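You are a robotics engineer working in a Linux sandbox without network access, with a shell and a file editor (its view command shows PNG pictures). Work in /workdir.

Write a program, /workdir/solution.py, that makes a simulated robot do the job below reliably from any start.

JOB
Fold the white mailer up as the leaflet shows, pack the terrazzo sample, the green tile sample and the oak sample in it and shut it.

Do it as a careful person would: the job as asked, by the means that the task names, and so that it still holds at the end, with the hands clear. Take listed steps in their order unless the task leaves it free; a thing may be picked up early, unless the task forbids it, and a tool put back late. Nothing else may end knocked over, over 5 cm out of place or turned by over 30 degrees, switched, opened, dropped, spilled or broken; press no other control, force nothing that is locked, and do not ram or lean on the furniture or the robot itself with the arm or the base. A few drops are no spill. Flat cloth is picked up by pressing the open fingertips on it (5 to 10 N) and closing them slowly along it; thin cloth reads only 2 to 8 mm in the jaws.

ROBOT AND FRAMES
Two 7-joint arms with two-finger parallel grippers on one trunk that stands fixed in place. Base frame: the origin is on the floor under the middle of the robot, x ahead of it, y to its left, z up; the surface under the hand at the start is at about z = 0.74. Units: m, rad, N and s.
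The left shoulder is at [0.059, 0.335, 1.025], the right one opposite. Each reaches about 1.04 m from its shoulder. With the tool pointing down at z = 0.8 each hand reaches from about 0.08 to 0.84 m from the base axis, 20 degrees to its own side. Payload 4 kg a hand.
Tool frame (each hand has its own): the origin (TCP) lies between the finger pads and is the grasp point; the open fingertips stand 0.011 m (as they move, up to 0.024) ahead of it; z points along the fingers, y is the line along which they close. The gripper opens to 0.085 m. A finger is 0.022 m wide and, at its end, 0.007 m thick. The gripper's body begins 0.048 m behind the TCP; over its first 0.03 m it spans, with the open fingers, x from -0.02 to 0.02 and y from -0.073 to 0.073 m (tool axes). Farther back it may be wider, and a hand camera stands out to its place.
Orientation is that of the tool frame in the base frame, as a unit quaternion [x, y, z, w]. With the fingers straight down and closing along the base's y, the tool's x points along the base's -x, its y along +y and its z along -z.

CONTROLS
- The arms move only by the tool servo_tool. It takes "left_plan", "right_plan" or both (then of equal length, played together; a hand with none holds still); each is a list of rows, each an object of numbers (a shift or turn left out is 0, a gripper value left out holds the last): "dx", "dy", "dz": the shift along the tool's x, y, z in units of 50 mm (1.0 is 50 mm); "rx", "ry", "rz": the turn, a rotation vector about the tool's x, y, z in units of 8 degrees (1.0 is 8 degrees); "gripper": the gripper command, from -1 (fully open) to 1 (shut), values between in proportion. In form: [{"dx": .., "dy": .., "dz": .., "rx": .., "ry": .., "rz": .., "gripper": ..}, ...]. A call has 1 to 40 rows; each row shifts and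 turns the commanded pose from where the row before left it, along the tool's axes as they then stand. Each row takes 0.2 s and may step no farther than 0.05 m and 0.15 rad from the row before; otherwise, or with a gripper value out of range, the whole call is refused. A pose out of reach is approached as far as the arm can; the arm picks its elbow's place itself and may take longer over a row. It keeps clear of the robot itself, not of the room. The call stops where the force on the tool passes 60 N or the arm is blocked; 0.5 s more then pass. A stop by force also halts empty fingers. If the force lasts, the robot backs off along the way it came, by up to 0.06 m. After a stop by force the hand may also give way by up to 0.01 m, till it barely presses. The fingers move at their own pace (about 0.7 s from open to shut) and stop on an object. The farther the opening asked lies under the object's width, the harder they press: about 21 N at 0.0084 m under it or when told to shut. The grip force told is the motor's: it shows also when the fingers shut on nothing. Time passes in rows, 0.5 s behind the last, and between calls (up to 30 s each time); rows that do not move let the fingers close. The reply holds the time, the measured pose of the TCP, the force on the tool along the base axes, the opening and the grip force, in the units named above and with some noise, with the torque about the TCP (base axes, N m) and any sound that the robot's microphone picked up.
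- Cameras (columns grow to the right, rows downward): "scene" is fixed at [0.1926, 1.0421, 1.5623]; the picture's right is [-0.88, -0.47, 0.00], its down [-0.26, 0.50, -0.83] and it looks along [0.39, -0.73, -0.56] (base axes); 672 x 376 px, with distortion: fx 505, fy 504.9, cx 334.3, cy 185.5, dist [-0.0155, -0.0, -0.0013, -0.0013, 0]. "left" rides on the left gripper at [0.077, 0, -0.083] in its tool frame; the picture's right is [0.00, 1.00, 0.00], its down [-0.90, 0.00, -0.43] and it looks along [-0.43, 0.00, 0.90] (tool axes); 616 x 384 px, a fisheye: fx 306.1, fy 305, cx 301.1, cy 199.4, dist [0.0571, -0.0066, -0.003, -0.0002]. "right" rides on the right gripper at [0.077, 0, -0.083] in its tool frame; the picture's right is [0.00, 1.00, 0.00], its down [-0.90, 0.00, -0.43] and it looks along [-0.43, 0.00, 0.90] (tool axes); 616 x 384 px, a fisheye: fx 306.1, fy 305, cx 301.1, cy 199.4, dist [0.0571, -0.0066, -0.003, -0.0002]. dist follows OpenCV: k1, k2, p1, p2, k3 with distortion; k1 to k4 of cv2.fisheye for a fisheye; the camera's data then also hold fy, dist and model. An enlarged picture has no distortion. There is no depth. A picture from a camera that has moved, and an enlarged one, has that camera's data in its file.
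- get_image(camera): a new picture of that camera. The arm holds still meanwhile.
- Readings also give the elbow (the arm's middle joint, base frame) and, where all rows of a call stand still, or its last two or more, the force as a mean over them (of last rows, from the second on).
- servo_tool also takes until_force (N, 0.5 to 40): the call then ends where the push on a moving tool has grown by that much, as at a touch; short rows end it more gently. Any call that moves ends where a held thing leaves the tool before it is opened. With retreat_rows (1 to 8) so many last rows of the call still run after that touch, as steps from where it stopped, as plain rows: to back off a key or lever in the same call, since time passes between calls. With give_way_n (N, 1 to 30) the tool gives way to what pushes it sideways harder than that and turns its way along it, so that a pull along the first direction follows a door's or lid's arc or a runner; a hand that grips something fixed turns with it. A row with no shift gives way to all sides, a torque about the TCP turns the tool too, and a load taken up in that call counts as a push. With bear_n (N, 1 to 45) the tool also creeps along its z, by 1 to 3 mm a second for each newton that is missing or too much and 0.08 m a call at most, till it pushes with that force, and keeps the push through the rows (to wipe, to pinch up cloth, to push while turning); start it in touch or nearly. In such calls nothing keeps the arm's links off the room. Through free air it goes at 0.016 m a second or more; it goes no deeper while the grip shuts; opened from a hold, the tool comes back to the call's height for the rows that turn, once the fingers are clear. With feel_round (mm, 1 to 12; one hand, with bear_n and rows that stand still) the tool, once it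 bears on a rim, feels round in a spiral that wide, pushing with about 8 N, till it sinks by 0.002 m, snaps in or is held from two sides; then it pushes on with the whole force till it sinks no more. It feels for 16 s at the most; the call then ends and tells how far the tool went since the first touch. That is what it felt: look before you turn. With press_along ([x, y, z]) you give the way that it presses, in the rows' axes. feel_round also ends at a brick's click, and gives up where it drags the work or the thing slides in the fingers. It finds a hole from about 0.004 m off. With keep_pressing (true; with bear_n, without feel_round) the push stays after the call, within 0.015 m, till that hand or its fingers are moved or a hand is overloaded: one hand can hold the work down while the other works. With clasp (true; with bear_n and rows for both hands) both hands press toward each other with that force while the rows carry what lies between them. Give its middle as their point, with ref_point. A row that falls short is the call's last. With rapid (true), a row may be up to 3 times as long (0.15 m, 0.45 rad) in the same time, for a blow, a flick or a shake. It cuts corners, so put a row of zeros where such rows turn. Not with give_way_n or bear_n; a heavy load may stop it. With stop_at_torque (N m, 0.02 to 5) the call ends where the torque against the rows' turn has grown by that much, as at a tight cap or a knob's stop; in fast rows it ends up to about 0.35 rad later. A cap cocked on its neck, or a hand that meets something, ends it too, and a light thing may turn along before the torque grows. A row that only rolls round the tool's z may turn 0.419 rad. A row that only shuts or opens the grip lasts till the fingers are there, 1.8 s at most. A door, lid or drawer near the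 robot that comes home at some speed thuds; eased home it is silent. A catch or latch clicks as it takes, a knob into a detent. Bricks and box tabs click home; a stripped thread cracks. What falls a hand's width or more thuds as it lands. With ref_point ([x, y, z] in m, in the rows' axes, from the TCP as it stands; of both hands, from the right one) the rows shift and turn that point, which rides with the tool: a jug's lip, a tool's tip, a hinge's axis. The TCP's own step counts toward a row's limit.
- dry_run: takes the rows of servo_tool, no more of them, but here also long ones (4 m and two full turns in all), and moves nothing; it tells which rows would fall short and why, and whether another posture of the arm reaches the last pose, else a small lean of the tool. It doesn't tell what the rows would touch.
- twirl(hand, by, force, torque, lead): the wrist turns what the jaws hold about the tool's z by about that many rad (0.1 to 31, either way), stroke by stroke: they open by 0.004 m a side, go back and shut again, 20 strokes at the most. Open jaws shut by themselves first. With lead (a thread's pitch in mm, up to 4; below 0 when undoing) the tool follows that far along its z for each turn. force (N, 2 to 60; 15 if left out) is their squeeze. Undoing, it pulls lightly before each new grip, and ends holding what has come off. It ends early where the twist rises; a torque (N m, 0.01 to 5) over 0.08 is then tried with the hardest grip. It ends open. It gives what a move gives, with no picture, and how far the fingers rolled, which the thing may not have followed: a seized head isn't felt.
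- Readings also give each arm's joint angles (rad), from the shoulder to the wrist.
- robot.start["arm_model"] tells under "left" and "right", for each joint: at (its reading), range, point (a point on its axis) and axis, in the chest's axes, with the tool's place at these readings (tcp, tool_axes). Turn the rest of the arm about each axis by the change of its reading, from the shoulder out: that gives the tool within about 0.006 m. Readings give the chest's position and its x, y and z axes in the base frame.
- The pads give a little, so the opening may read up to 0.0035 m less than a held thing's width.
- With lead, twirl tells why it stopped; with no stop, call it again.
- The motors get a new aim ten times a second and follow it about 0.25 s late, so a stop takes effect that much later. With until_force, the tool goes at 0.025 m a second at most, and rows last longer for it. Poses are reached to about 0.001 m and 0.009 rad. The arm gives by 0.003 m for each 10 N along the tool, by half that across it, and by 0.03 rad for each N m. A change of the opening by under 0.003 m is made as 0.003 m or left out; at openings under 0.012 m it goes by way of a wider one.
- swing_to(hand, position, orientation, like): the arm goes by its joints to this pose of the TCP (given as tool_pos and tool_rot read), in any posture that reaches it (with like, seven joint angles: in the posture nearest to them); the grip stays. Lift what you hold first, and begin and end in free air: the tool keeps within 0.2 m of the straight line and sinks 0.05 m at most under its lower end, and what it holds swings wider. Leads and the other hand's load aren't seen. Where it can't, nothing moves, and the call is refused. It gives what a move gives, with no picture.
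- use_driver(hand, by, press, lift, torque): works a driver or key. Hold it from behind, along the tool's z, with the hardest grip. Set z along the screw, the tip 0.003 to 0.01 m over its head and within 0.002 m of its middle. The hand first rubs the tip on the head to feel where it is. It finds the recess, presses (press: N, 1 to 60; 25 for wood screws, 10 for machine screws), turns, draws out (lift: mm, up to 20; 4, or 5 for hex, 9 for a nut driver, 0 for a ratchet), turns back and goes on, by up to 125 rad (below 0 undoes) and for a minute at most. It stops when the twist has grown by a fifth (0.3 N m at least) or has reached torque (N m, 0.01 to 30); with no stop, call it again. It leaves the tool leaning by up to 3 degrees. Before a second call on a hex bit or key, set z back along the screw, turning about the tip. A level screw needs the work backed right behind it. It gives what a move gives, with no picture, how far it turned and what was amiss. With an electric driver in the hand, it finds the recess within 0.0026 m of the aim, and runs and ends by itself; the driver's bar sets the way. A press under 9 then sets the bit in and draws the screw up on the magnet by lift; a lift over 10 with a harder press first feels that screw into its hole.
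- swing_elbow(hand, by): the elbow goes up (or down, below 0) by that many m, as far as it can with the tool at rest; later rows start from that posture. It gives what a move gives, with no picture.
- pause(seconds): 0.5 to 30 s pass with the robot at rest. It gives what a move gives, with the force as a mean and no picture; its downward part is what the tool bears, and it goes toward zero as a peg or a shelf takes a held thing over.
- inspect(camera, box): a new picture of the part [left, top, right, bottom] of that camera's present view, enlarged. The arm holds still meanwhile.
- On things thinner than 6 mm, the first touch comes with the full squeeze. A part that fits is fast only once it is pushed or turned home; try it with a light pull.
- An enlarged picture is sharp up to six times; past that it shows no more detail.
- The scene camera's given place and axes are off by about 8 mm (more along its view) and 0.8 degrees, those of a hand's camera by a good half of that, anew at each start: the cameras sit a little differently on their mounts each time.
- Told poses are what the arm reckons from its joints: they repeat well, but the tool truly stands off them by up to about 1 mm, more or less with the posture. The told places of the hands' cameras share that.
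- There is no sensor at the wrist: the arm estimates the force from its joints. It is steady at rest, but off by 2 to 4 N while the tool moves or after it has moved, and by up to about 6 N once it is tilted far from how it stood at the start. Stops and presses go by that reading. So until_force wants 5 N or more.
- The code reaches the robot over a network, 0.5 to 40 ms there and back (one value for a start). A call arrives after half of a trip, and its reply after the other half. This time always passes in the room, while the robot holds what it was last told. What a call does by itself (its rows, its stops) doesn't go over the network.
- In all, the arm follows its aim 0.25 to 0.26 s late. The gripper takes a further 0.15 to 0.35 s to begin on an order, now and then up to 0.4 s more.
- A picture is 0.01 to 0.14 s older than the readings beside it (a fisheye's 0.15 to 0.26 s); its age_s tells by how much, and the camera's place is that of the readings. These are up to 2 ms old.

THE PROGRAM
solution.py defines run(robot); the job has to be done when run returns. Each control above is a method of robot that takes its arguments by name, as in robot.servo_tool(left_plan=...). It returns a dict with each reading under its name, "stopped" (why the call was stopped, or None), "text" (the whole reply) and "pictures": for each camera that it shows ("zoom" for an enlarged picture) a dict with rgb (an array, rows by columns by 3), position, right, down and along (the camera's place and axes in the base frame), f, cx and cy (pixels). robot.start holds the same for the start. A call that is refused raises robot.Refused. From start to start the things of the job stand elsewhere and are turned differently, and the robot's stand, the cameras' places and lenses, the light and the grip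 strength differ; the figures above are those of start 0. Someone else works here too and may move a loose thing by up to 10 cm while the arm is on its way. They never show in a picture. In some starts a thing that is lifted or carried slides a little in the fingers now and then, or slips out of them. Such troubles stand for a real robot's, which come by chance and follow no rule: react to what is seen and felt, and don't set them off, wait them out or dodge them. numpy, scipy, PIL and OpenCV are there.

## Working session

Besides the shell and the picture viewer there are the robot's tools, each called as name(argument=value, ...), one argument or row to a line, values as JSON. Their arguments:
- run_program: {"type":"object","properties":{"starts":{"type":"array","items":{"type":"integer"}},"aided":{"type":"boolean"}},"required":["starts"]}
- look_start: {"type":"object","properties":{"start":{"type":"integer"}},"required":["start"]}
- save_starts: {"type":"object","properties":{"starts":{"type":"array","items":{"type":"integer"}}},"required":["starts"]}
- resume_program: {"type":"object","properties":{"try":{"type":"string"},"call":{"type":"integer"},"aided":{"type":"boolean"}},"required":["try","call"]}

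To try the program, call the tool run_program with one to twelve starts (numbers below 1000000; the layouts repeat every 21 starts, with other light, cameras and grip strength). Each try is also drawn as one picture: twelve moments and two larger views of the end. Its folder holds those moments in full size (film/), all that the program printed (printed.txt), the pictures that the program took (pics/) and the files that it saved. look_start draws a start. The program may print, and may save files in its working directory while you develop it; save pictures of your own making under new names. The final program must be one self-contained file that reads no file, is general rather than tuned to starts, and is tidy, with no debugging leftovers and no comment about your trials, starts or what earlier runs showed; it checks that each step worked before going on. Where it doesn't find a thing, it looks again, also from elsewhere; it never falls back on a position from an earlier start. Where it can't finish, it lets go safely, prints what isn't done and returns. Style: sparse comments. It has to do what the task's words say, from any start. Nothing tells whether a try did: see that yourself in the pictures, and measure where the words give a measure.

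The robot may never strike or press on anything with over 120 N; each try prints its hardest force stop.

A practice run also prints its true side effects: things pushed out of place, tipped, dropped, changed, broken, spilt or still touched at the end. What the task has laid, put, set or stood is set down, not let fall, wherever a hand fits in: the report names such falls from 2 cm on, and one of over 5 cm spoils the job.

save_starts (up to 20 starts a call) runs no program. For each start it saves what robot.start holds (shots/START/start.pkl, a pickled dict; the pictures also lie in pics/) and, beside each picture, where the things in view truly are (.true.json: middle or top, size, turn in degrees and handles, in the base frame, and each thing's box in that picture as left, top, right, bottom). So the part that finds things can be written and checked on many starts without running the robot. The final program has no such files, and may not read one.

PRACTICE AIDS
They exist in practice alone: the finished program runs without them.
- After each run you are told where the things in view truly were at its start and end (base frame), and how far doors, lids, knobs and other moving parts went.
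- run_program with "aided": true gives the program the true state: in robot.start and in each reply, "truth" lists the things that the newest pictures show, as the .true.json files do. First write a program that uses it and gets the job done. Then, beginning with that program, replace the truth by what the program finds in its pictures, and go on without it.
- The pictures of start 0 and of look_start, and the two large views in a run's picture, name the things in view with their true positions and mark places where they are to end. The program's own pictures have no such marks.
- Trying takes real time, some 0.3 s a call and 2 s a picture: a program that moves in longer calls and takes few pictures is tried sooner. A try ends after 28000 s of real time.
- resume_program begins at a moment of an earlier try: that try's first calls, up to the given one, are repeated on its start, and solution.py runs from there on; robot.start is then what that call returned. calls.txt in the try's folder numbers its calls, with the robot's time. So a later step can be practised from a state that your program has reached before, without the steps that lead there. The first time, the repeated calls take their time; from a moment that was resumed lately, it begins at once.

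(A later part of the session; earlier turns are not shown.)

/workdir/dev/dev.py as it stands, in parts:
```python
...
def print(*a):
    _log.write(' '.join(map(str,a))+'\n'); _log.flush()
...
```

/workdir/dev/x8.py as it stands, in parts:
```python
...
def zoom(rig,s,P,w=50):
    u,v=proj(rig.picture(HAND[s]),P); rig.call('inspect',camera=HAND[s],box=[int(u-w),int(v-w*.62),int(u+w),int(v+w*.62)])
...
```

run_program(
  starts=[42,45,46,47,48,49],
)

```text
start 42: the program ran to its end; ended at 1320 s after 577 calls; force stops 0; side effects: none; picture: runs/066_start42/film.png
truly, at the start (base frame, m): white mailer middle [0.66, 0.039, 0.741], turned 103.0 degrees; terrazzo sample middle [0.727, -0.218, 0.748], turned -169.0 degrees; white mailer inside top [0.656, 0.039, 0.743], turned 103.0 degrees; green tile sample middle [0.618, -0.428, 0.748], turned 108.0 degrees; oak sample middle [0.599, 0.391, 0.748], turned 33.0 degrees; white mailer right lid wing middle [0.471, 0.107, 0.741], turned to 0.0 degrees (shut 90.0, open 0.0); white mailer left lid wing middle [0.518, -0.103, 0.741], turned to 0.0 degrees (shut 90.0, open 0.0); white mailer right back ear middle [0.553, 0.131, 0.741], turned to 0.0 degrees (shut 90.0, open 0.0); white mailer tuck flap middle [0.415, -0.016, 0.741], turned to -0.0 degrees (shut 90.0, open 0.0); white mailer lid middle [0.494, 0.002, 0.741], turned to -0.0 degrees (shut 90.0, open 0.0); white mailer left back ear middle [0.602, -0.089, 0.741], turned to 0.0 degrees (shut 90.0, open 0.0); white mailer right wall top middle [0.623, 0.201, 0.741], turned to -0.0 degrees (shut 90.0, open 0.0); white mailer right inner wall middle [0.615, 0.237, 0.741], turned to -0.0 degrees (shut 90.0, open 0.0); white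 mailer right outer wall middle [0.632, 0.164, 0.741], turned to -0.0 degrees (shut 90.0, open 0.0); white mailer back wall middle [0.576, 0.02, 0.741], turned to -0.0 degrees (shut 90.0, open 0.0); white mailer left outer wall middle [0.688, -0.085, 0.741], turned to -0.0 degrees (shut 90.0, open 0.0)
truly, at the end (base frame, m): white mailer left wall top middle [0.491, 0.092, 0.81], turned to 93.1 degrees (shut 90.0, open 0.0); white mailer right wall top middle [0.492, -0.089, 0.81], turned to 93.2 degrees (shut 90.0, open 0.0); white mailer left outer wall middle [0.491, 0.095, 0.776], turned to 89.6 degrees (shut 90.0, open 0.0); white mailer left lid wing middle [0.493, 0.084, 0.783], turned to 88.1 degrees (shut 90.0, open 0.0); white mailer right outer wall middle [0.492, -0.092, 0.776], turned to 89.6 degrees (shut 90.0, open 0.0); white mailer right lid wing middle [0.494, -0.081, 0.783], turned to 88.1 degrees (shut 90.0, open 0.0); white mailer left inner wall middle [0.491, 0.088, 0.777], turned to 87.3 degrees (shut 90.0, open 0.0); white mailer right inner wall middle [0.492, -0.085, 0.776], turned to 87.1 degrees (shut 90.0, open 0.0); white mailer lid middle [0.492, 0.002, 0.808], turned to 91.5 degrees (shut 90.0, open 0.0); white mailer front wall middle [0.44, 0.001, 0.776], turned to 89.2 degrees (shut 90.0, open 0.0); white mailer tuck flap middle [0.443, 0.001, 0.775], turned to 88.1 degrees (shut 90.0, open 0.0); white mailer back wall middle [0.543, 0.002, 0.776], turned to 91.1 degrees (shut 90.0, open 0.0)
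truly, parts that move: white mailer right lid wing turns from 90 (shut) to 0 (open) degrees: 0 at the start, -0.1 to 93.5 on the way, 88.1 at the end; white mailer left lid wing turns from 90 (shut) to 0 (open) degrees: 0 at the start, 0 to 93.5 on the way, 88.1 at the end; white mailer right back ear turns from 90 (shut) to 0 (open) degrees: 0 at the start, -0.9 to 145.1 on the way, 89.5 at the end; white mailer tuck flap turns from 90 (shut) to 0 (open) degrees: -0 at the start, -2.5 to 119.6 on the way, 88.1 at the end; white mailer lid turns from 90 (shut) to 0 (open) degrees: -0 at the start, -38.7 to 91.5 on the way, 91.5 at the end; white mailer left back ear turns from 90 (shut) to 0 (open) degrees: 0 at the start, -13.8 to 146.2 on the way, 89.5 at the end; white mailer right wall top turns from 90 (shut) to 0 (open) degrees: -0 at the start, -0.4 to 93.5 on the way, 93.2 at the end; white mailer right inner wall turns from 90 (shut) to 0 (open) degrees: -0 at the start, -0 to 125.3 on the way, 87.1 at the end

start 45: the program ran to its end; ended at 1186 s after 511 calls; force stops 0; side effects: none; picture: runs/066_start45/film.png
truly, at the start (base frame, m): white mailer middle [0.577, 0.041, 0.741], turned -116.0 degrees; terrazzo sample middle [0.769, -0.22, 0.748], turned 0.0 degrees; white mailer inside top [0.58, 0.039, 0.743], turned -116.0 degrees; green tile sample middle [0.825, -0.393, 0.748], turned 148.0 degrees; oak sample middle [0.848, 0.221, 0.748], turned 109.0 degrees; white mailer left front ear middle [0.551, 0.179, 0.741], turned to -0.0 degrees (shut 90.0, open 0.0); white mailer front wall middle [0.5, 0.079, 0.741], turned to 0.0 degrees (shut 90.0, open 0.0); white mailer left outer wall middle [0.634, 0.155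, 0.741], turned to -0.0 degrees (shut 90.0, open 0.0); white mailer left wall top middle [0.65, 0.189, 0.741], turned to -0.0 degrees (shut 90.0, open 0.0); white mailer left inner wall middle [0.667, 0.222, 0.741], turned to -0.0 degrees (shut 90.0, open 0.0); white mailer left back ear middle [0.702, 0.104, 0.741], turned to 0.0 degrees (shut 90.0, open 0.0); white mailer right front ear middle [0.451, -0.023, 0.741], turned to -0.0 degrees (shut 90.0, open 0.0); white mailer back wall middle [0.654, 0.002, 0.741], turned to -0.0 degrees (shut 90.0, open 0.0); white mailer right outer wall middle [0.52, -0.074, 0.741], turned to -0.0 degrees (shut 90.0, open 0.0); white mailer left lid wing middle [0.776, 0.061, 0.741], turned to 0.0 degrees (shut 90.0, open 0.0); white mailer right wall top middle [0.503, -0.108, 0.741], turned to -0.0 degrees (shut 90.0, open 0.0)
truly, at the end (base frame, m): white mailer right wall top middle [0.512, -0.096, 0.811], turned to 88.6 degrees (shut 90.0, open 0.0); white mailer left wall top middle [0.506, 0.085, 0.811], turned to 88.6 degrees (shut 90.0, open 0.0); white mailer right outer wall middle [0.512, -0.099, 0.776], turned to 89.6 degrees (shut 90.0, open 0.0); white mailer right lid wing middle [0.514, -0.088, 0.783], turned to 88.7 degrees (shut 90.0, open 0.0); white mailer left outer wall middle [0.506, 0.088, 0.776], turned to 89.6 degrees (shut 90.0, open 0.0); white mailer left lid wing middle [0.509, 0.077, 0.783], turned to 88.5 degrees (shut 90.0, open 0.0); white mailer right inner wall middle [0.512, -0.092, 0.777], turned to 91.2 degrees (shut 90.0, open 0.0); white mailer left inner wall middle [0.506, 0.081, 0.777], turned to 91.4 degrees (shut 90.0, open 0.0); white mailer lid middle [0.509, -0.005, 0.808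], turned to 91.5 degrees (shut 90.0, open 0.0); white mailer front wall middle [0.457, -0.007, 0.776], turned to 89.3 degrees (shut 90.0, open 0.0); white mailer tuck flap middle [0.46, -0.007, 0.775], turned to 88.1 degrees (shut 90.0, open 0.0); white mailer back wall middle [0.56, -0.004, 0.776], turned to 91.1 degrees (shut 90.0, open 0.0)
truly, parts that move: white mailer left front ear turns from 90 (shut) to 0 (open) degrees: -0 at the start, -30.1 to 149.3 on the way, 89.5 at the end; white mailer front wall turns from 90 (shut) to 0 (open) degrees: 0 at the start, 0 to 147.7 on the way, 89.3 at the end; white mailer left outer wall turns from 90 (shut) to 0 (open) degrees: -0 at the start, -1.4 to 90.4 on the way, 89.6 at the end; white mailer left wall top turns from 90 (shut) to 0 (open) degrees: -0 at the start, -0.5 to 88.9 on the way, 88.6 at the end; white mailer left inner wall turns from 90 (shut) to 0 (open) degrees: -0 at the start, -0 to 127.2 on the way, 91.4 at the end; white mailer left back ear turns from 90 (shut) to 0 (open) degrees: 0 at the start, -11.9 to 144.9 on the way, 89.5 at the end; white mailer right front ear turns from 90 (shut) to 0 (open) degrees: -0 at the start, -30.1 to 145.4 on the way, 89.5 at the end; white mailer back wall turns from 90 (shut) to 0 (open) degrees: -0 at the start, -0 to 98.8 on the way, 91.1 at the end

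start 46: the program ran to its end; ended at 1130 s after 496 calls; force stops 0; side effects: none; picture: runs/066_start46/film.png
truly, at the start (base frame, m): white mailer middle [0.568, 0.154, 0.741], turned -108.0 degrees; terrazzo sample middle [0.637, -0.215, 0.748], turned -153.0 degrees; white mailer inside top [0.571, 0.153, 0.743], turned -108.0 degrees; green tile sample middle [0.672, -0.342, 0.748], turned -124.0 degrees; oak sample middle [0.576, 0.436, 0.748], turned 44.0 degrees; white mailer left front ear middle [0.521, 0.287, 0.741], turned to -0.0 degrees (shut 90.0, open 0.0); white mailer right inner wall middle [0.506, -0.039, 0.741], turned to -0.0 degrees (shut 90.0, open 0.0); white mailer front wall middle [0.486, 0.18, 0.741], turned to 0.0 degrees (shut 90.0, open 0.0); white mailer left outer wall middle [0.606, 0.276, 0.741], turned to -0.0 degrees (shut 90.0, open 0.0); white mailer right wall top middle [0.517, -0.004, 0.741], turned to -0.0 degrees (shut 90.0, open 0.0); white mailer left wall top middle [0.618, 0.312, 0.741], turned to -0.0 degrees (shut 90.0, open 0.0); white mailer left inner wall middle [0.629, 0.347, 0.741], turned to -0.0 degrees (shut 90.0, open 0.0); white mailer right outer wall middle [0.529, 0.032, 0.741], turned to -0.0 degrees (shut 90.0, open 0.0); white mailer right back ear middle [0.614, 0.021, 0.741], turned to 0.0 degrees (shut 90.0, open 0.0); white mailer right front ear middle [0.453, 0.072, 0.741], turned to -0.0 degrees (shut 90.0, open 0.0); white mailer left back ear middle [0.682, 0.236, 0.741], turned to 0.0 degrees (shut 90.0, open 0.0)
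truly, at the end (base frame, m): white mailer left wall top middle [0.491, 0.087, 0.81], turned to 93.4 degrees (shut 90.0, open 0.0); white mailer right wall top middle [0.495, -0.093, 0.81], turned to 93.4 degrees (shut 90.0, open 0.0); white mailer left outer wall middle [0.491, 0.091, 0.776], turned to 89.6 degrees (shut 90.0, open 0.0); white mailer left lid wing middle [0.493, 0.08, 0.783], turned to 88.1 degrees (shut 90.0, open 0.0); white mailer right outer wall middle [0.495, -0.096, 0.776], turned to 89.6 degrees (shut 90.0, open 0.0); white mailer right lid wing middle [0.497, -0.085, 0.783], turned to 88.4 degrees (shut 90.0, open 0.0); white mailer left inner wall middle [0.491, 0.084, 0.776], turned to 87.0 degrees (shut 90.0, open 0.0); white mailer right inner wall middle [0.495, -0.09, 0.776], turned to 86.8 degrees (shut 90.0, open 0.0); white mailer lid middle [0.493, -0.003, 0.808], turned to 91.5 degrees (shut 90.0, open 0.0); white mailer front wall middle [0.441, -0.004, 0.776], turned to 89.3 degrees (shut 90.0, open 0.0); white mailer tuck flap middle [0.444, -0.004, 0.775], turned to 88.1 degrees (shut 90.0, open 0.0); white mailer back wall middle [0.544, -0.002, 0.776], turned to 91.1 degrees (shut 90.0, open 0.0)
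truly, parts that move: white mailer left front ear turns from 90 (shut) to 0 (open) degrees: -0 at the start, -37.1 to 147.3 on the way, 89.5 at the end; white mailer right inner wall turns from 90 (shut) to 0 (open) degrees: -0 at the start, -0 to 123.9 on the way, 86.8 at the end; white mailer front wall turns from 90 (shut) to 0 (open) degrees: 0 at the start, 0 to 149.3 on the way, 89.3 at the end; white mailer left outer wall turns from 90 (shut) to 0 (open) degrees: -0 at the start, -0.6 to 90.4 on the way, 89.6 at the end; white mailer right wall top turns from 90 (shut) to 0 (open) degrees: -0 at the start, -0.3 to 94.1 on the way, 93.4 at the end; white mailer left wall top turns from 90 (shut) to 0 (open) degrees: -0 at the start, -0.4 to 93.6 on the way, 93.4 at the end; white mailer left inner wall turns from 90 (shut) to 0 (open) degrees: -0 at the start, -0 to 125.3 on the way, 87 at the end; white mailer right outer wall turns from 90 (shut) to 0 (open) degrees: -0 at the start, -0 to 90.4 on the way, 89.6 at the end

start 47: the program ran to its end; ended at 1380 s after 603 calls; force stops 0; side effects: none; picture: runs/066_start47/film.png
truly, at the start (base frame, m): white mailer middle [0.577, -0.106, 0.741], turned 36.0 degrees; terrazzo sample middle [0.767, -0.209, 0.748], turned -9.0 degrees; white mailer inside top [0.575, -0.103, 0.743], turned 36.0 degrees; green tile sample middle [0.689, -0.357, 0.748], turned -161.0 degrees; oak sample middle [0.596, 0.331, 0.748], turned 129.0 degrees; white mailer right lid wing middle [0.564, 0.094, 0.741], turned to 0.0 degrees (shut 90.0, open 0.0); white mailer tuck flap middle [0.429, 0.097, 0.741], turned to -0.0 degrees (shut 90.0, open 0.0); white mailer lid middle [0.477, 0.032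, 0.741], turned to -0.0 degrees (shut 90.0, open 0.0); white mailer right back ear middle [0.618, 0.029, 0.741], turned to 0.0 degrees (shut 90.0, open 0.0); white mailer left front ear middle [0.536, -0.241, 0.741], turned to -0.0 degrees (shut 90.0, open 0.0); white mailer left wall top middle [0.443, -0.204, 0.741], turned to -0.0 degrees (shut 90.0, open 0.0); white mailer left outer wall middle [0.474, -0.181, 0.741], turned to -0.0 degrees (shut 90.0, open 0.0); white mailer left inner wall middle [0.413, -0.226, 0.741], turned to -0.0 degrees (shut 90.0, open 0.0); white mailer back wall middle [0.526, -0.036, 0.741], turned to -0.0 degrees (shut 90.0, open 0.0); white mailer left back ear middle [0.436, -0.104, 0.741], turned to 0.0 degrees (shut 90.0, open 0.0); white mailer left lid wing middle [0.39, -0.032, 0.741], turned to 0.0 degrees (shut 90.0, open 0.0)
truly, at the end (base frame, m): white mailer right wall top middle [0.497, -0.099, 0.81], turned to 92.6 degrees (shut 90.0, open 0.0); white mailer left wall top middle [0.486, 0.081, 0.811], turned to 89.4 degrees (shut 90.0, open 0.0); white mailer right outer wall middle [0.498, -0.103, 0.776], turned to 89.6 degrees (shut 90.0, open 0.0); white mailer right lid wing middle [0.499, -0.092, 0.783], turned to 88.1 degrees (shut 90.0, open 0.0); white mailer left outer wall middle [0.485, 0.084, 0.776], turned to 89.6 degrees (shut 90.0, open 0.0); white mailer left lid wing middle [0.488, 0.074, 0.783], turned to 88.1 degrees (shut 90.0, open 0.0); white mailer right inner wall middle [0.497, -0.096, 0.777], turned to 87.7 degrees (shut 90.0, open 0.0); white mailer left inner wall middle [0.486, 0.078, 0.777], turned to 91.0 degrees (shut 90.0, open 0.0); white mailer lid middle [0.492, -0.009, 0.808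], turned to 91.5 degrees (shut 90.0, open 0.0); white mailer front wall middle [0.44, -0.013, 0.776], turned to 89.3 degrees (shut 90.0, open 0.0); white mailer tuck flap middle [0.443, -0.012, 0.775], turned to 88.1 degrees (shut 90.0, open 0.0); white mailer back wall middle [0.542, -0.006, 0.776], turned to 91.1 degrees (shut 90.0, open 0.0)
truly, parts that move: white mailer right lid wing turns from 90 (shut) to 0 (open) degrees: 0 at the start, 0 to 93.6 on the way, 88.1 at the end; white mailer tuck flap turns from 90 (shut) to 0 (open) degrees: -0 at the start, -1.7 to 121.2 on the way, 88.1 at the end; white mailer lid turns from 90 (shut) to 0 (open) degrees: -0 at the start, -40.5 to 91.5 on the way, 91.5 at the end; white mailer right back ear turns from 90 (shut) to 0 (open) degrees: 0 at the start, -13.7 to 145.9 on the way, 89.5 at the end; white mailer left front ear turns from 90 (shut) to 0 (open) degrees: -0 at the start, -33.4 to 144.5 on the way, 89.5 at the end; white mailer left wall top turns from 90 (shut) to 0 (open) degrees: -0 at the start, -0.5 to 90.3 on the way, 89.4 at the end; white mailer left outer wall turns from 90 (shut) to 0 (open) degrees: -0 at the start, -2.3 to 90.4 on the way, 89.6 at the end; white mailer left inner wall turns from 90 (shut) to 0 (open) degrees: -0 at the start, -0 to 127.1 on the way, 91 at the end

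start 48: the program ran to its end; ended at 1137 s after 488 calls; force stops 0; side effects: none; picture: runs/066_start48/film.png
truly, at the start (base frame, m): white mailer middle [0.603, 0.078, 0.741], turned -86.0 degrees; terrazzo sample middle [0.732, -0.317, 0.748], turned 46.0 degrees; white mailer inside top [0.607, 0.078, 0.743], turned -86.0 degrees; green tile sample middle [0.491, -0.307, 0.748], turned 61.0 degrees; oak sample middle [0.738, 0.282, 0.748], turned -71.0 degrees; white mailer left front ear middle [0.512, 0.185, 0.741], turned to -0.0 degrees (shut 90.0, open 0.0); white mailer left wall top middle [0.593, 0.244, 0.741], turned to -0.0 degrees (shut 90.0, open 0.0); white mailer left inner wall middle [0.591, 0.28, 0.741], turned to -0.0 degrees (shut 90.0, open 0.0); white mailer left outer wall middle [0.595, 0.206, 0.741], turned to -0.0 degrees (shut 90.0, open 0.0); white mailer front wall middle [0.518, 0.073, 0.741], turned to 0.0 degrees (shut 90.0, open 0.0); white mailer left back ear middle [0.681, 0.196, 0.741], turned to 0.0 degrees (shut 90.0, open 0.0); white mailer right inner wall middle [0.616, -0.124, 0.741], turned to -0.0 degrees (shut 90.0, open 0.0); white mailer back wall middle [0.689, 0.083, 0.741], turned to -0.0 degrees (shut 90.0, open 0.0); white mailer right wall top middle [0.614, -0.087, 0.741], turned to -0.0 degrees (shut 90.0, open 0.0); white mailer right front ear middle [0.526, -0.04, 0.741], turned to -0.0 degrees (shut 90.0, open 0.0); white mailer left lid wing middle [0.766, 0.196, 0.741], turned to 0.0 degrees (shut 90.0, open 0.0)
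truly, at the end (base frame, m): white mailer left wall top middle [0.487, 0.08, 0.81], turned to 93.4 degrees (shut 90.0, open 0.0); white mailer right wall top middle [0.488, -0.1, 0.81], turned to 93.4 degrees (shut 90.0, open 0.0); white mailer left outer wall middle [0.487, 0.083, 0.776], turned to 89.6 degrees (shut 90.0, open 0.0); white mailer left lid wing middle [0.489, 0.073, 0.783], turned to 88.3 degrees (shut 90.0, open 0.0); white mailer right outer wall middle [0.488, -0.104, 0.776], turned to 89.6 degrees (shut 90.0, open 0.0); white mailer right lid wing middle [0.49, -0.093, 0.783], turned to 88.5 degrees (shut 90.0, open 0.0); white mailer left inner wall middle [0.487, 0.077, 0.776], turned to 86.8 degrees (shut 90.0, open 0.0); white mailer right inner wall middle [0.488, -0.097, 0.776], turned to 86.6 degrees (shut 90.0, open 0.0); white mailer lid middle [0.488, -0.01, 0.808], turned to 91.5 degrees (shut 90.0, open 0.0); white mailer front wall middle [0.436, -0.01, 0.776], turned to 89.3 degrees (shut 90.0, open 0.0); white mailer tuck flap middle [0.439, -0.01, 0.775], turned to 88.1 degrees (shut 90.0, open 0.0); white mailer back wall middle [0.538, -0.01, 0.776], turned to 91.1 degrees (shut 90.0, open 0.0)
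truly, parts that move: white mailer left front ear turns from 90 (shut) to 0 (open) degrees: -0 at the start, -37.3 to 145.6 on the way, 89.5 at the end; white mailer left wall top turns from 90 (shut) to 0 (open) degrees: -0 at the start, -0.5 to 94.9 on the way, 93.4 at the end; white mailer left inner wall turns from 90 (shut) to 0 (open) degrees: -0 at the start, -0 to 127.9 on the way, 86.8 at the end; white mailer left outer wall turns from 90 (shut) to 0 (open) degrees: -0 at the start, -2.1 to 90.4 on the way, 89.6 at the end; white mailer front wall turns from 90 (shut) to 0 (open) degrees: 0 at the start, 0 to 149.4 on the way, 89.3 at the end; white mailer left back ear turns from 90 (shut) to 0 (open) degrees: 0 at the start, -14.2 to 146.1 on the way, 89.5 at the end; white mailer right inner wall turns from 90 (shut) to 0 (open) degrees: -0 at the start, -0 to 125.8 on the way, 86.6 at the end; white mailer back wall turns from 90 (shut) to 0 (open) degrees: -0 at the start, -0 to 99.7 on the way, 91.1 at the end

start 49: the program ran to its end; ended at 1113 s after 485 calls; force stops 0; side effects: none; picture: runs/066_start49/film.png
truly, at the start (base frame, m): white mailer middle [0.566, -0.042, 0.741], turned -110.0 degrees; terrazzo sample middle [0.477, -0.421, 0.748], turned 93.0 degrees; white mailer inside top [0.57, -0.043, 0.743], turned -110.0 degrees; green tile sample middle [0.7, -0.388, 0.748], turned -164.0 degrees; oak sample middle [0.86, 0.109, 0.748], turned -140.0 degrees; white mailer right inner wall middle [0.498, -0.233, 0.741], turned to -0.0 degrees (shut 90.0, open 0.0); white mailer right wall top middle [0.51, -0.198, 0.741], turned to -0.0 degrees (shut 90.0, open 0.0); white mailer left front ear middle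 [0.524, 0.092, 0.741], turned to -0.0 degrees (shut 90.0, open 0.0); white mailer right outer wall middle [0.523, -0.163, 0.741], turned to -0.0 degrees (shut 90.0, open 0.0); white mailer front wall middle [0.485, -0.013, 0.741], turned to 0.0 degrees (shut 90.0, open 0.0); white mailer right front ear middle [0.448, -0.12, 0.741], turned to -0.0 degrees (shut 90.0, open 0.0); white mailer right back ear middle [0.608, -0.176, 0.741], turned to 0.0 degrees (shut 90.0, open 0.0); white mailer left outer wall middle [0.608, 0.079, 0.741], turned to -0.0 degrees (shut 90.0, open 0.0); white mailer left wall top middle [0.621, 0.114, 0.741], turned to -0.0 degrees (shut 90.0, open 0.0); white mailer left inner wall middle [0.633, 0.149, 0.741], turned to -0.0 degrees (shut 90.0, open 0.0); white mailer right lid wing middle [0.69, -0.2, 0.741], turned to 0.0 degrees (shut 90.0, open 0.0)
truly, at the end (base frame, m): white mailer right wall top middle [0.494, -0.095, 0.81], turned to 93.3 degrees (shut 90.0, open 0.0); white mailer left wall top middle [0.494, 0.086, 0.81], turned to 93.3 degrees (shut 90.0, open 0.0); white mailer right outer wall middle [0.494, -0.098, 0.776], turned to 89.6 degrees (shut 90.0, open 0.0); white mailer right lid wing middle [0.496, -0.087, 0.783], turned to 88.4 degrees (shut 90.0, open 0.0); white mailer left outer wall middle [0.494, 0.089, 0.776], turned to 89.6 degrees (shut 90.0, open 0.0); white mailer left lid wing middle [0.496, 0.078, 0.783], turned to 88.2 degrees (shut 90.0, open 0.0); white mailer right inner wall middle [0.494, -0.091, 0.776], turned to 86.9 degrees (shut 90.0, open 0.0); white mailer left inner wall middle [0.494, 0.082, 0.776], turned to 86.9 degrees (shut 90.0, open 0.0); white mailer lid middle [0.494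, -0.005, 0.808], turned to 91.5 degrees (shut 90.0, open 0.0); white mailer front wall middle [0.442, -0.005, 0.776], turned to 89.3 degrees (shut 90.0, open 0.0); white mailer tuck flap middle [0.445, -0.005, 0.775], turned to 88.1 degrees (shut 90.0, open 0.0); white mailer back wall middle [0.545, -0.005, 0.776], turned to 91.1 degrees (shut 90.0, open 0.0)
truly, parts that move: white mailer right inner wall turns from 90 (shut) to 0 (open) degrees: -0 at the start, -0 to 125.5 on the way, 86.9 at the end; white mailer right wall top turns from 90 (shut) to 0 (open) degrees: -0 at the start, -0.3 to 93.5 on the way, 93.3 at the end; white mailer left front ear turns from 90 (shut) to 0 (open) degrees: -0 at the start, -38.1 to 144.6 on the way, 89.5 at the end; white mailer right outer wall turns from 90 (shut) to 0 (open) degrees: -0 at the start, -0 to 90.4 on the way, 89.6 at the end; white mailer front wall turns from 90 (shut) to 0 (open) degrees: 0 at the start, 0 to 149.5 on the way, 89.3 at the end; white mailer right front ear turns from 90 (shut) to 0 (open) degrees: -0 at the start, -38.1 to 147.6 on the way, 89.5 at the end; white mailer right back ear turns from 90 (shut) to 0 (open) degrees: 0 at the start, -0.9 to 143.6 on the way, 89.5 at the end; white mailer left outer wall turns from 90 (shut) to 0 (open) degrees: -0 at the start, -1.6 to 90.4 on the way, 89.6 at the end
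```

```bash
cd /workdir; dev/s 066
```

```text
### /workdir/runs/066_start42
find blank; make room; drag terrazzo [728. -220. 740.] [732. -248. 740.]; raise front wall; raise back wall; 108; fold right ears in; fold left ears in; raise right wall; curled; latch right wall; !! call 321 ['heard: click']; o8.5 F32 g3; lay lid back; raise left wall; curled; latch left wall; !! call 405 ['heard: click']; o8.5 F32 g5; pack terrazzo sample; stack 19.0; pack green tile sample; stack 35.0; pack oak sample; stack 51.0; fold wings in; shut lid; The mailer is folded, packed and shut.; 
#576 1311s LOOK 0.64 (492.2 0.0 -89.6) err None f=90 b=91 lid=90 tuck=72 fe=90/90 be=90/90 o=90/90 t=92/92 i=88/88 w=85/85 | true: 
### /workdir/runs/066_start45
find blank; make room; drag terrazzo [768. -224. 740.] [732. -248. 740.]; drag green tile [824. -396. 740.] [732. -392. 740.]; drag oak [848. 220. 740.] [732. 244. 740.]; raise front wall; raise back wall; 108; fold right ears in; fold left ears in; raise right wall; curled; latch right wall; !! call 255 ['heard: click']; o8.5 F32 g6; lay lid back; raise left wall; curled; latch left wall; !! call 339 ['heard: click']; o8.5 F32 g5; pack terrazzo sample; stack 18.6; pack green tile sample; stack 34.6; pack oak sample; stack 50.6; fold wings in; shut lid; The mailer is folded, packed and shut.; 
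#510 1178s LOOK 0.68 (508.6 -6.0 -88.0) err None f=90 b=91 lid=90 tuck=61 fe=90/90 be=90/90 o=90/90 t=92/92 i=88/88 w=85/85 | true: 
### /workdir/runs/066_start46
find blank; make room; drag green tile [672. -344. 740.] [624. -380. 740.]; Backing off: fingertips felt nothing.; drag terrazzo [636. -216. 740.] [672. -224. 740.]; raise front wall; raise back wall; 108; fold right ears in; fold left ears in; raise right wall; curled; latch right wall; !! call 239 ['heard: click']; o8.5 F32 g16; lay lid back; raise left wall; curled; latch left wall; o8.5 F32 g16; !! call 324 ['heard: click']; o8.5 F40 g16; pack terrazzo sample; stack 18.8; pack green tile sample; stack 34.7; pack oak sample; stack 50.7; fold wings in; shut lid; The mailer is folded, packed and shut.; 
#495 1122s LOOK 0.62 (493.7 -2.8 -88.8) err None f=90 b=91 lid=90 tuck=85 fe=90/90 be=90/90 o=90/90 t=92/92 i=88/88 w=85/85 | true: 
### /workdir/runs/066_start47
find blank; make room; drag green tile [688. -356. 740.] [732. -392. 740.]; drag terrazzo [764. -208. 740.] [732. -272. 740.]; drag oak [596. 332. 740.] [612. 352. 740.]; raise front wall; raise back wall; 108; fold right ears in; fold left ears in; raise right wall; curled; latch right wall; o8.5 F32 g5; lay lid back; raise left wall; curled; latch left wall; !! call 399 ['heard: click']; o8.5 F32 g4; pack terrazzo sample; stack 19.0; pack green tile sample; stack 19.1; NOT DONE 0; stack 35.1; pack oak sample; stack 50.9; fold wings in; shut lid; The mailer is folded, packed and shut.; 
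#602 1372s LOOK 0.66 (491.8 -8.6 -86.3) err None f=90 b=91 lid=91 tuck=69 fe=90/90 be=90/90 o=90/90 t=92/92 i=88/88 w=85/85 | true: 
### /workdir/runs/066_start48
find blank; make room; drag green tile [492. -308. 740.] [492. -392. 740.]; Backing off: fingertips felt nothing.; raise front wall; raise back wall; 108; fold right ears in; fold left ears in; raise right wall; curled; latch right wall; o8.5 F32 g4; lay lid back; raise left wall; curled; latch left wall; o8.5 F32 g3; pack terrazzo sample; stack 19.3; pack green tile sample; stack 35.2; pack oak sample; stack 51.0; fold wings in; shut lid; The mailer is folded, packed and shut.; 
#487 1129s LOOK 0.67 (489.2 -10.2 -89.9) err None f=89 b=91 lid=90 tuck=77 fe=90/90 be=90/90 o=90/90 t=92/92 i=88/88 w=85/85 | true: 
### /workdir/runs/066_start49
find blank; make room; drag oak [860. 112. 740.] [732. 244. 740.]; raise front wall; raise back wall; 108; fold right ears in; fold left ears in; raise right wall; curled; latch right wall; !! call 228 ['heard: click']; o8.5 F32 g3; lay lid back; raise left wall; curled; latch left wall; o8.5 F32 g4; pack terrazzo sample; stack 18.3; pack green tile sample; stack 34.4; pack oak sample; stack 50.5; fold wings in; shut lid; The mailer is folded, packed and shut.; 
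#484 1105s LOOK 0.66 (494.0 -3.9 -90.1) err None f=90 b=91 lid=91 tuck=69 fe=90/90 be=90/90 o=90/90 t=92/92 i=88/88 w=85/85 | true: 
```

View /workdir/runs/066_start47/film.png

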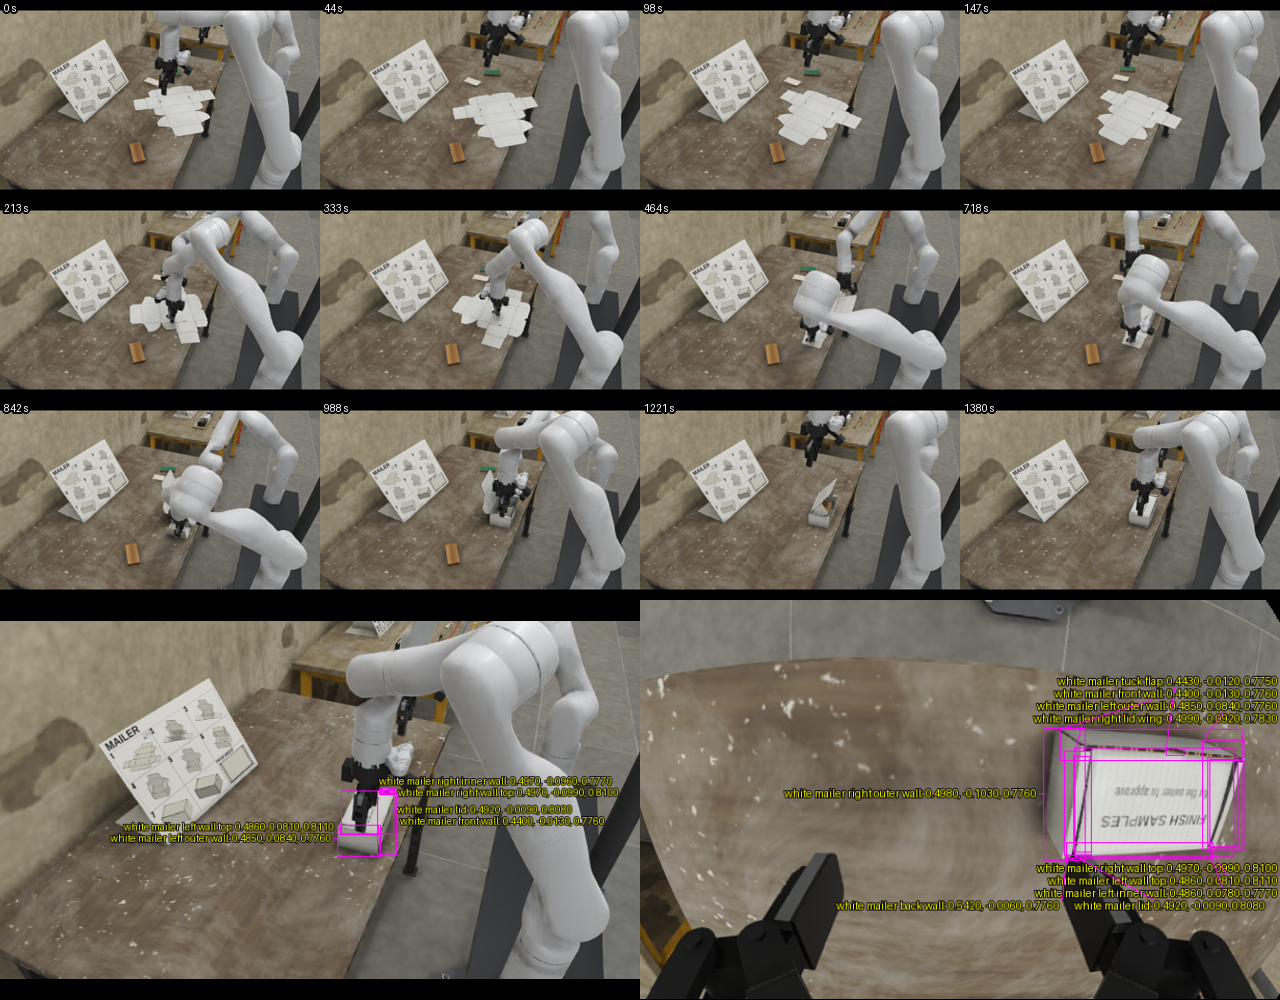

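```bash
cd /workdir; ls runs | head -20; ls runs/001*/pics 2>/dev/null | head; ls tmp | head -60; grep -n "start47" -r runs/066_start47/log.txt | head -2; grep -n -A28 "pack the green" runs/066_start47/log.txt | cut -c1-220
```

```text
003_start9
004_start9
005_start9
006_start9
007_start9
008_start9
009_start9
010_start9
011_start9
012_start9
013_start8
014_start8
015_start8
016_start8
017_start8
018_start8
019_start8
020_start8
021_start8
022_start8
a.png
b.png
blank_raw.png
g_old.py
geo.py
m2.py
m_left0.png
m_left1.png
m_right0.png
m_right1.png
m_scene0.png
m_scene1.png
mont.py
o1.txt
o2.txt
poses.json
src_039
src_045
src_051
src_053
src_062
src_066
u.py
155:== pack the green tile sample
156-   sample green tile 0.91 732.0 -392.0 19.5
157-   sample oak 0.91 612.0 348.0 126.0
158-#448 996s SURVEY (485.2 -4.8 -85.8) err None f=89 b=88 lid=-18 fe=90/90 be=90/90 o=90/90 t=92/92 i=88/88 w=2/1 | true: 
159-   sample green tile 0.91 732.0 -388.0 19.5
160-#452 1004s HOVER (485.2 -4.8 -85.8) err None f=89 b=88 lid=-18 fe=90/90 be=90/90 o=90/90 t=92/92 i=88/88 w=2/1 | true: 
161-grip 50.4 28.3
162-   !! call 456 servo_tool stopped in row 14 (right hand): the held thing left the tool; the commanded pose is now the measured one []
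163-slip at 331.3037365039698 41.300000000000004
164-Backing off: a move was cut short (stopped in row 14 (right hand): the held thing left the tool; the commanded pose is now the measured one).
165-#472 1037s LOOK 0.62 (485.2 -4.7 -85.8) err None f=89 b=88 lid=-18 fe=90/90 be=90/90 o=90/90 t=92/92 i=88/88 w=2/1 | true: 
166-#475 1045s stack 19.1 | r [-0.4 -2.7 19.1] o0 F[2 0 1] j[ 46  57 112] | l [-200.4  -39.7  210. ] o85 F[-1  1 -2] j[ 27  66 128]
167-NOT DONE 0
168-   sample green tile 0.92 620.0 -348.0 57.0
169-   sample oak 0.92 612.0 348.0 126.0
170-#480 1051s SURVEY (485.2 -4.7 -85.8) err None f=89 b=88 lid=-18 fe=90/90 be=90/90 o=90/90 t=92/92 i=88/88 w=2/1 | true: 
171-   sample green tile 0.87 620.0 -348.0 57.0
172-#484 1060s HOVER (485.2 -4.7 -85.8) err None f=89 b=88 lid=-18 fe=90/90 be=90/90 o=90/90 t=92/92 i=88/88 w=2/1 | true: 
173-grip 49.9 29.6
174-#490 1070s CONFIRM 0.66 86 0.2 (485.2 -4.7 -85.8) err None f=89 b=88 lid=-18 fe=90/90 be=90/90 o=90/90 t=92/92 i=88/88 w=2/1 | true: 
175-#492 1077s down | r [-0.  -4.3 25.6] o50 F[2 1 1] j[30 50 34] | l [-200.6  -40.2  209.7] o85 F[-2  1  0] j[ 26  65 130]
176-#503 1090s LOOK 0.62 (487.4 -4.4 -85.6) err None f=89 b=87 lid=-18 fe=90/90 be=90/90 o=90/90 t=92/92 i=88/88 w=2/1 | true: 
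177-   !! call 506 servo_tool stopped in row 12 (right hand): the force on the tool changed by as much as was asked; the commanded pose now lies on the row's line, as far along as the tool got []
178-#506 1098s stack 35.1 | r [-0.2 -5.3 35.1] o0 F[3 2 3] j[ 46  60 113] | l [-200.4  -40.5  210. ] o85 F[-1  3  0] j[ 27  65 129]
179-== pack the oak sample
180-   sample oak 0.93 612.0 348.0 126.0
181-#511 1104s SURVEY (487.4 -4.4 -85.6) err None f=89 b=87 lid=-18 fe=90/90 be=90/90 o=90/90 t=92/92 i=88/88 w=2/1 | true: 
182-   sample oak 0.87 612.0 348.0 126.0
183-#515 1112s HOVER (487.4 -4.4 -85.6) err None f=89 b=87 lid=-18 fe=90/90 be=90/90 o=90/90 t=92/92 i=88/88 w=2/1 | true: 
```

```bash
cd /workdir; for d in runs/00[3-9]* runs/01[0-2]*; do ls $d/pics 2>/dev/null | grep -i zoom | sed "s|^|$d/pics/|" | grep png | head -3; done; ls pics | head
```

```text
runs/003_start9/pics/001_zoom.png
runs/003_start9/pics/002_zoom.png
runs/003_start9/pics/003_zoom.png
runs/004_start9/pics/004_zoom.png
runs/004_start9/pics/005_zoom.png
runs/004_start9/pics/009_zoom.png
runs/005_start9/pics/002_zoom.png
runs/005_start9/pics/003_zoom.png
runs/005_start9/pics/004_zoom.png
```

```bash
cd /workdir; python3 - <<'P'
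import cv2,glob,numpy as np
fs=sorted(glob.glob('runs/003_start9/pics/*zoom.png'))+sorted(glob.glob('runs/004_start9/pics/*zoom.png'))
ims=[cv2.resize(cv2.imread(f),(400,300)) for f in fs[:9]]
while len(ims)%3: ims.append(ims[0]*0)
cv2.imwrite('tmp/a.png',np.vstack([np.hstack(ims[i:i+3]) for i in range(0,len(ims),3)])); print(fs)
P
```

```text
['runs/003_start9/pics/001_zoom.png', 'runs/003_start9/pics/002_zoom.png', 'runs/003_start9/pics/003_zoom.png', 'runs/003_start9/pics/004_zoom.png', 'runs/003_start9/pics/005_zoom.png', 'runs/003_start9/pics/006_zoom.png', 'runs/003_start9/pics/007_zoom.png', 'runs/003_start9/pics/008_zoom.png', 'runs/003_start9/pics/009_zoom.png', 'runs/004_start9/pics/004_zoom.png', 'runs/004_start9/pics/005_zoom.png', 'runs/004_start9/pics/009_zoom.png', 'runs/004_start9/pics/010_zoom.png', 'runs/004_start9/pics/013_zoom.png', 'runs/004_start9/pics/014_zoom.png']
```

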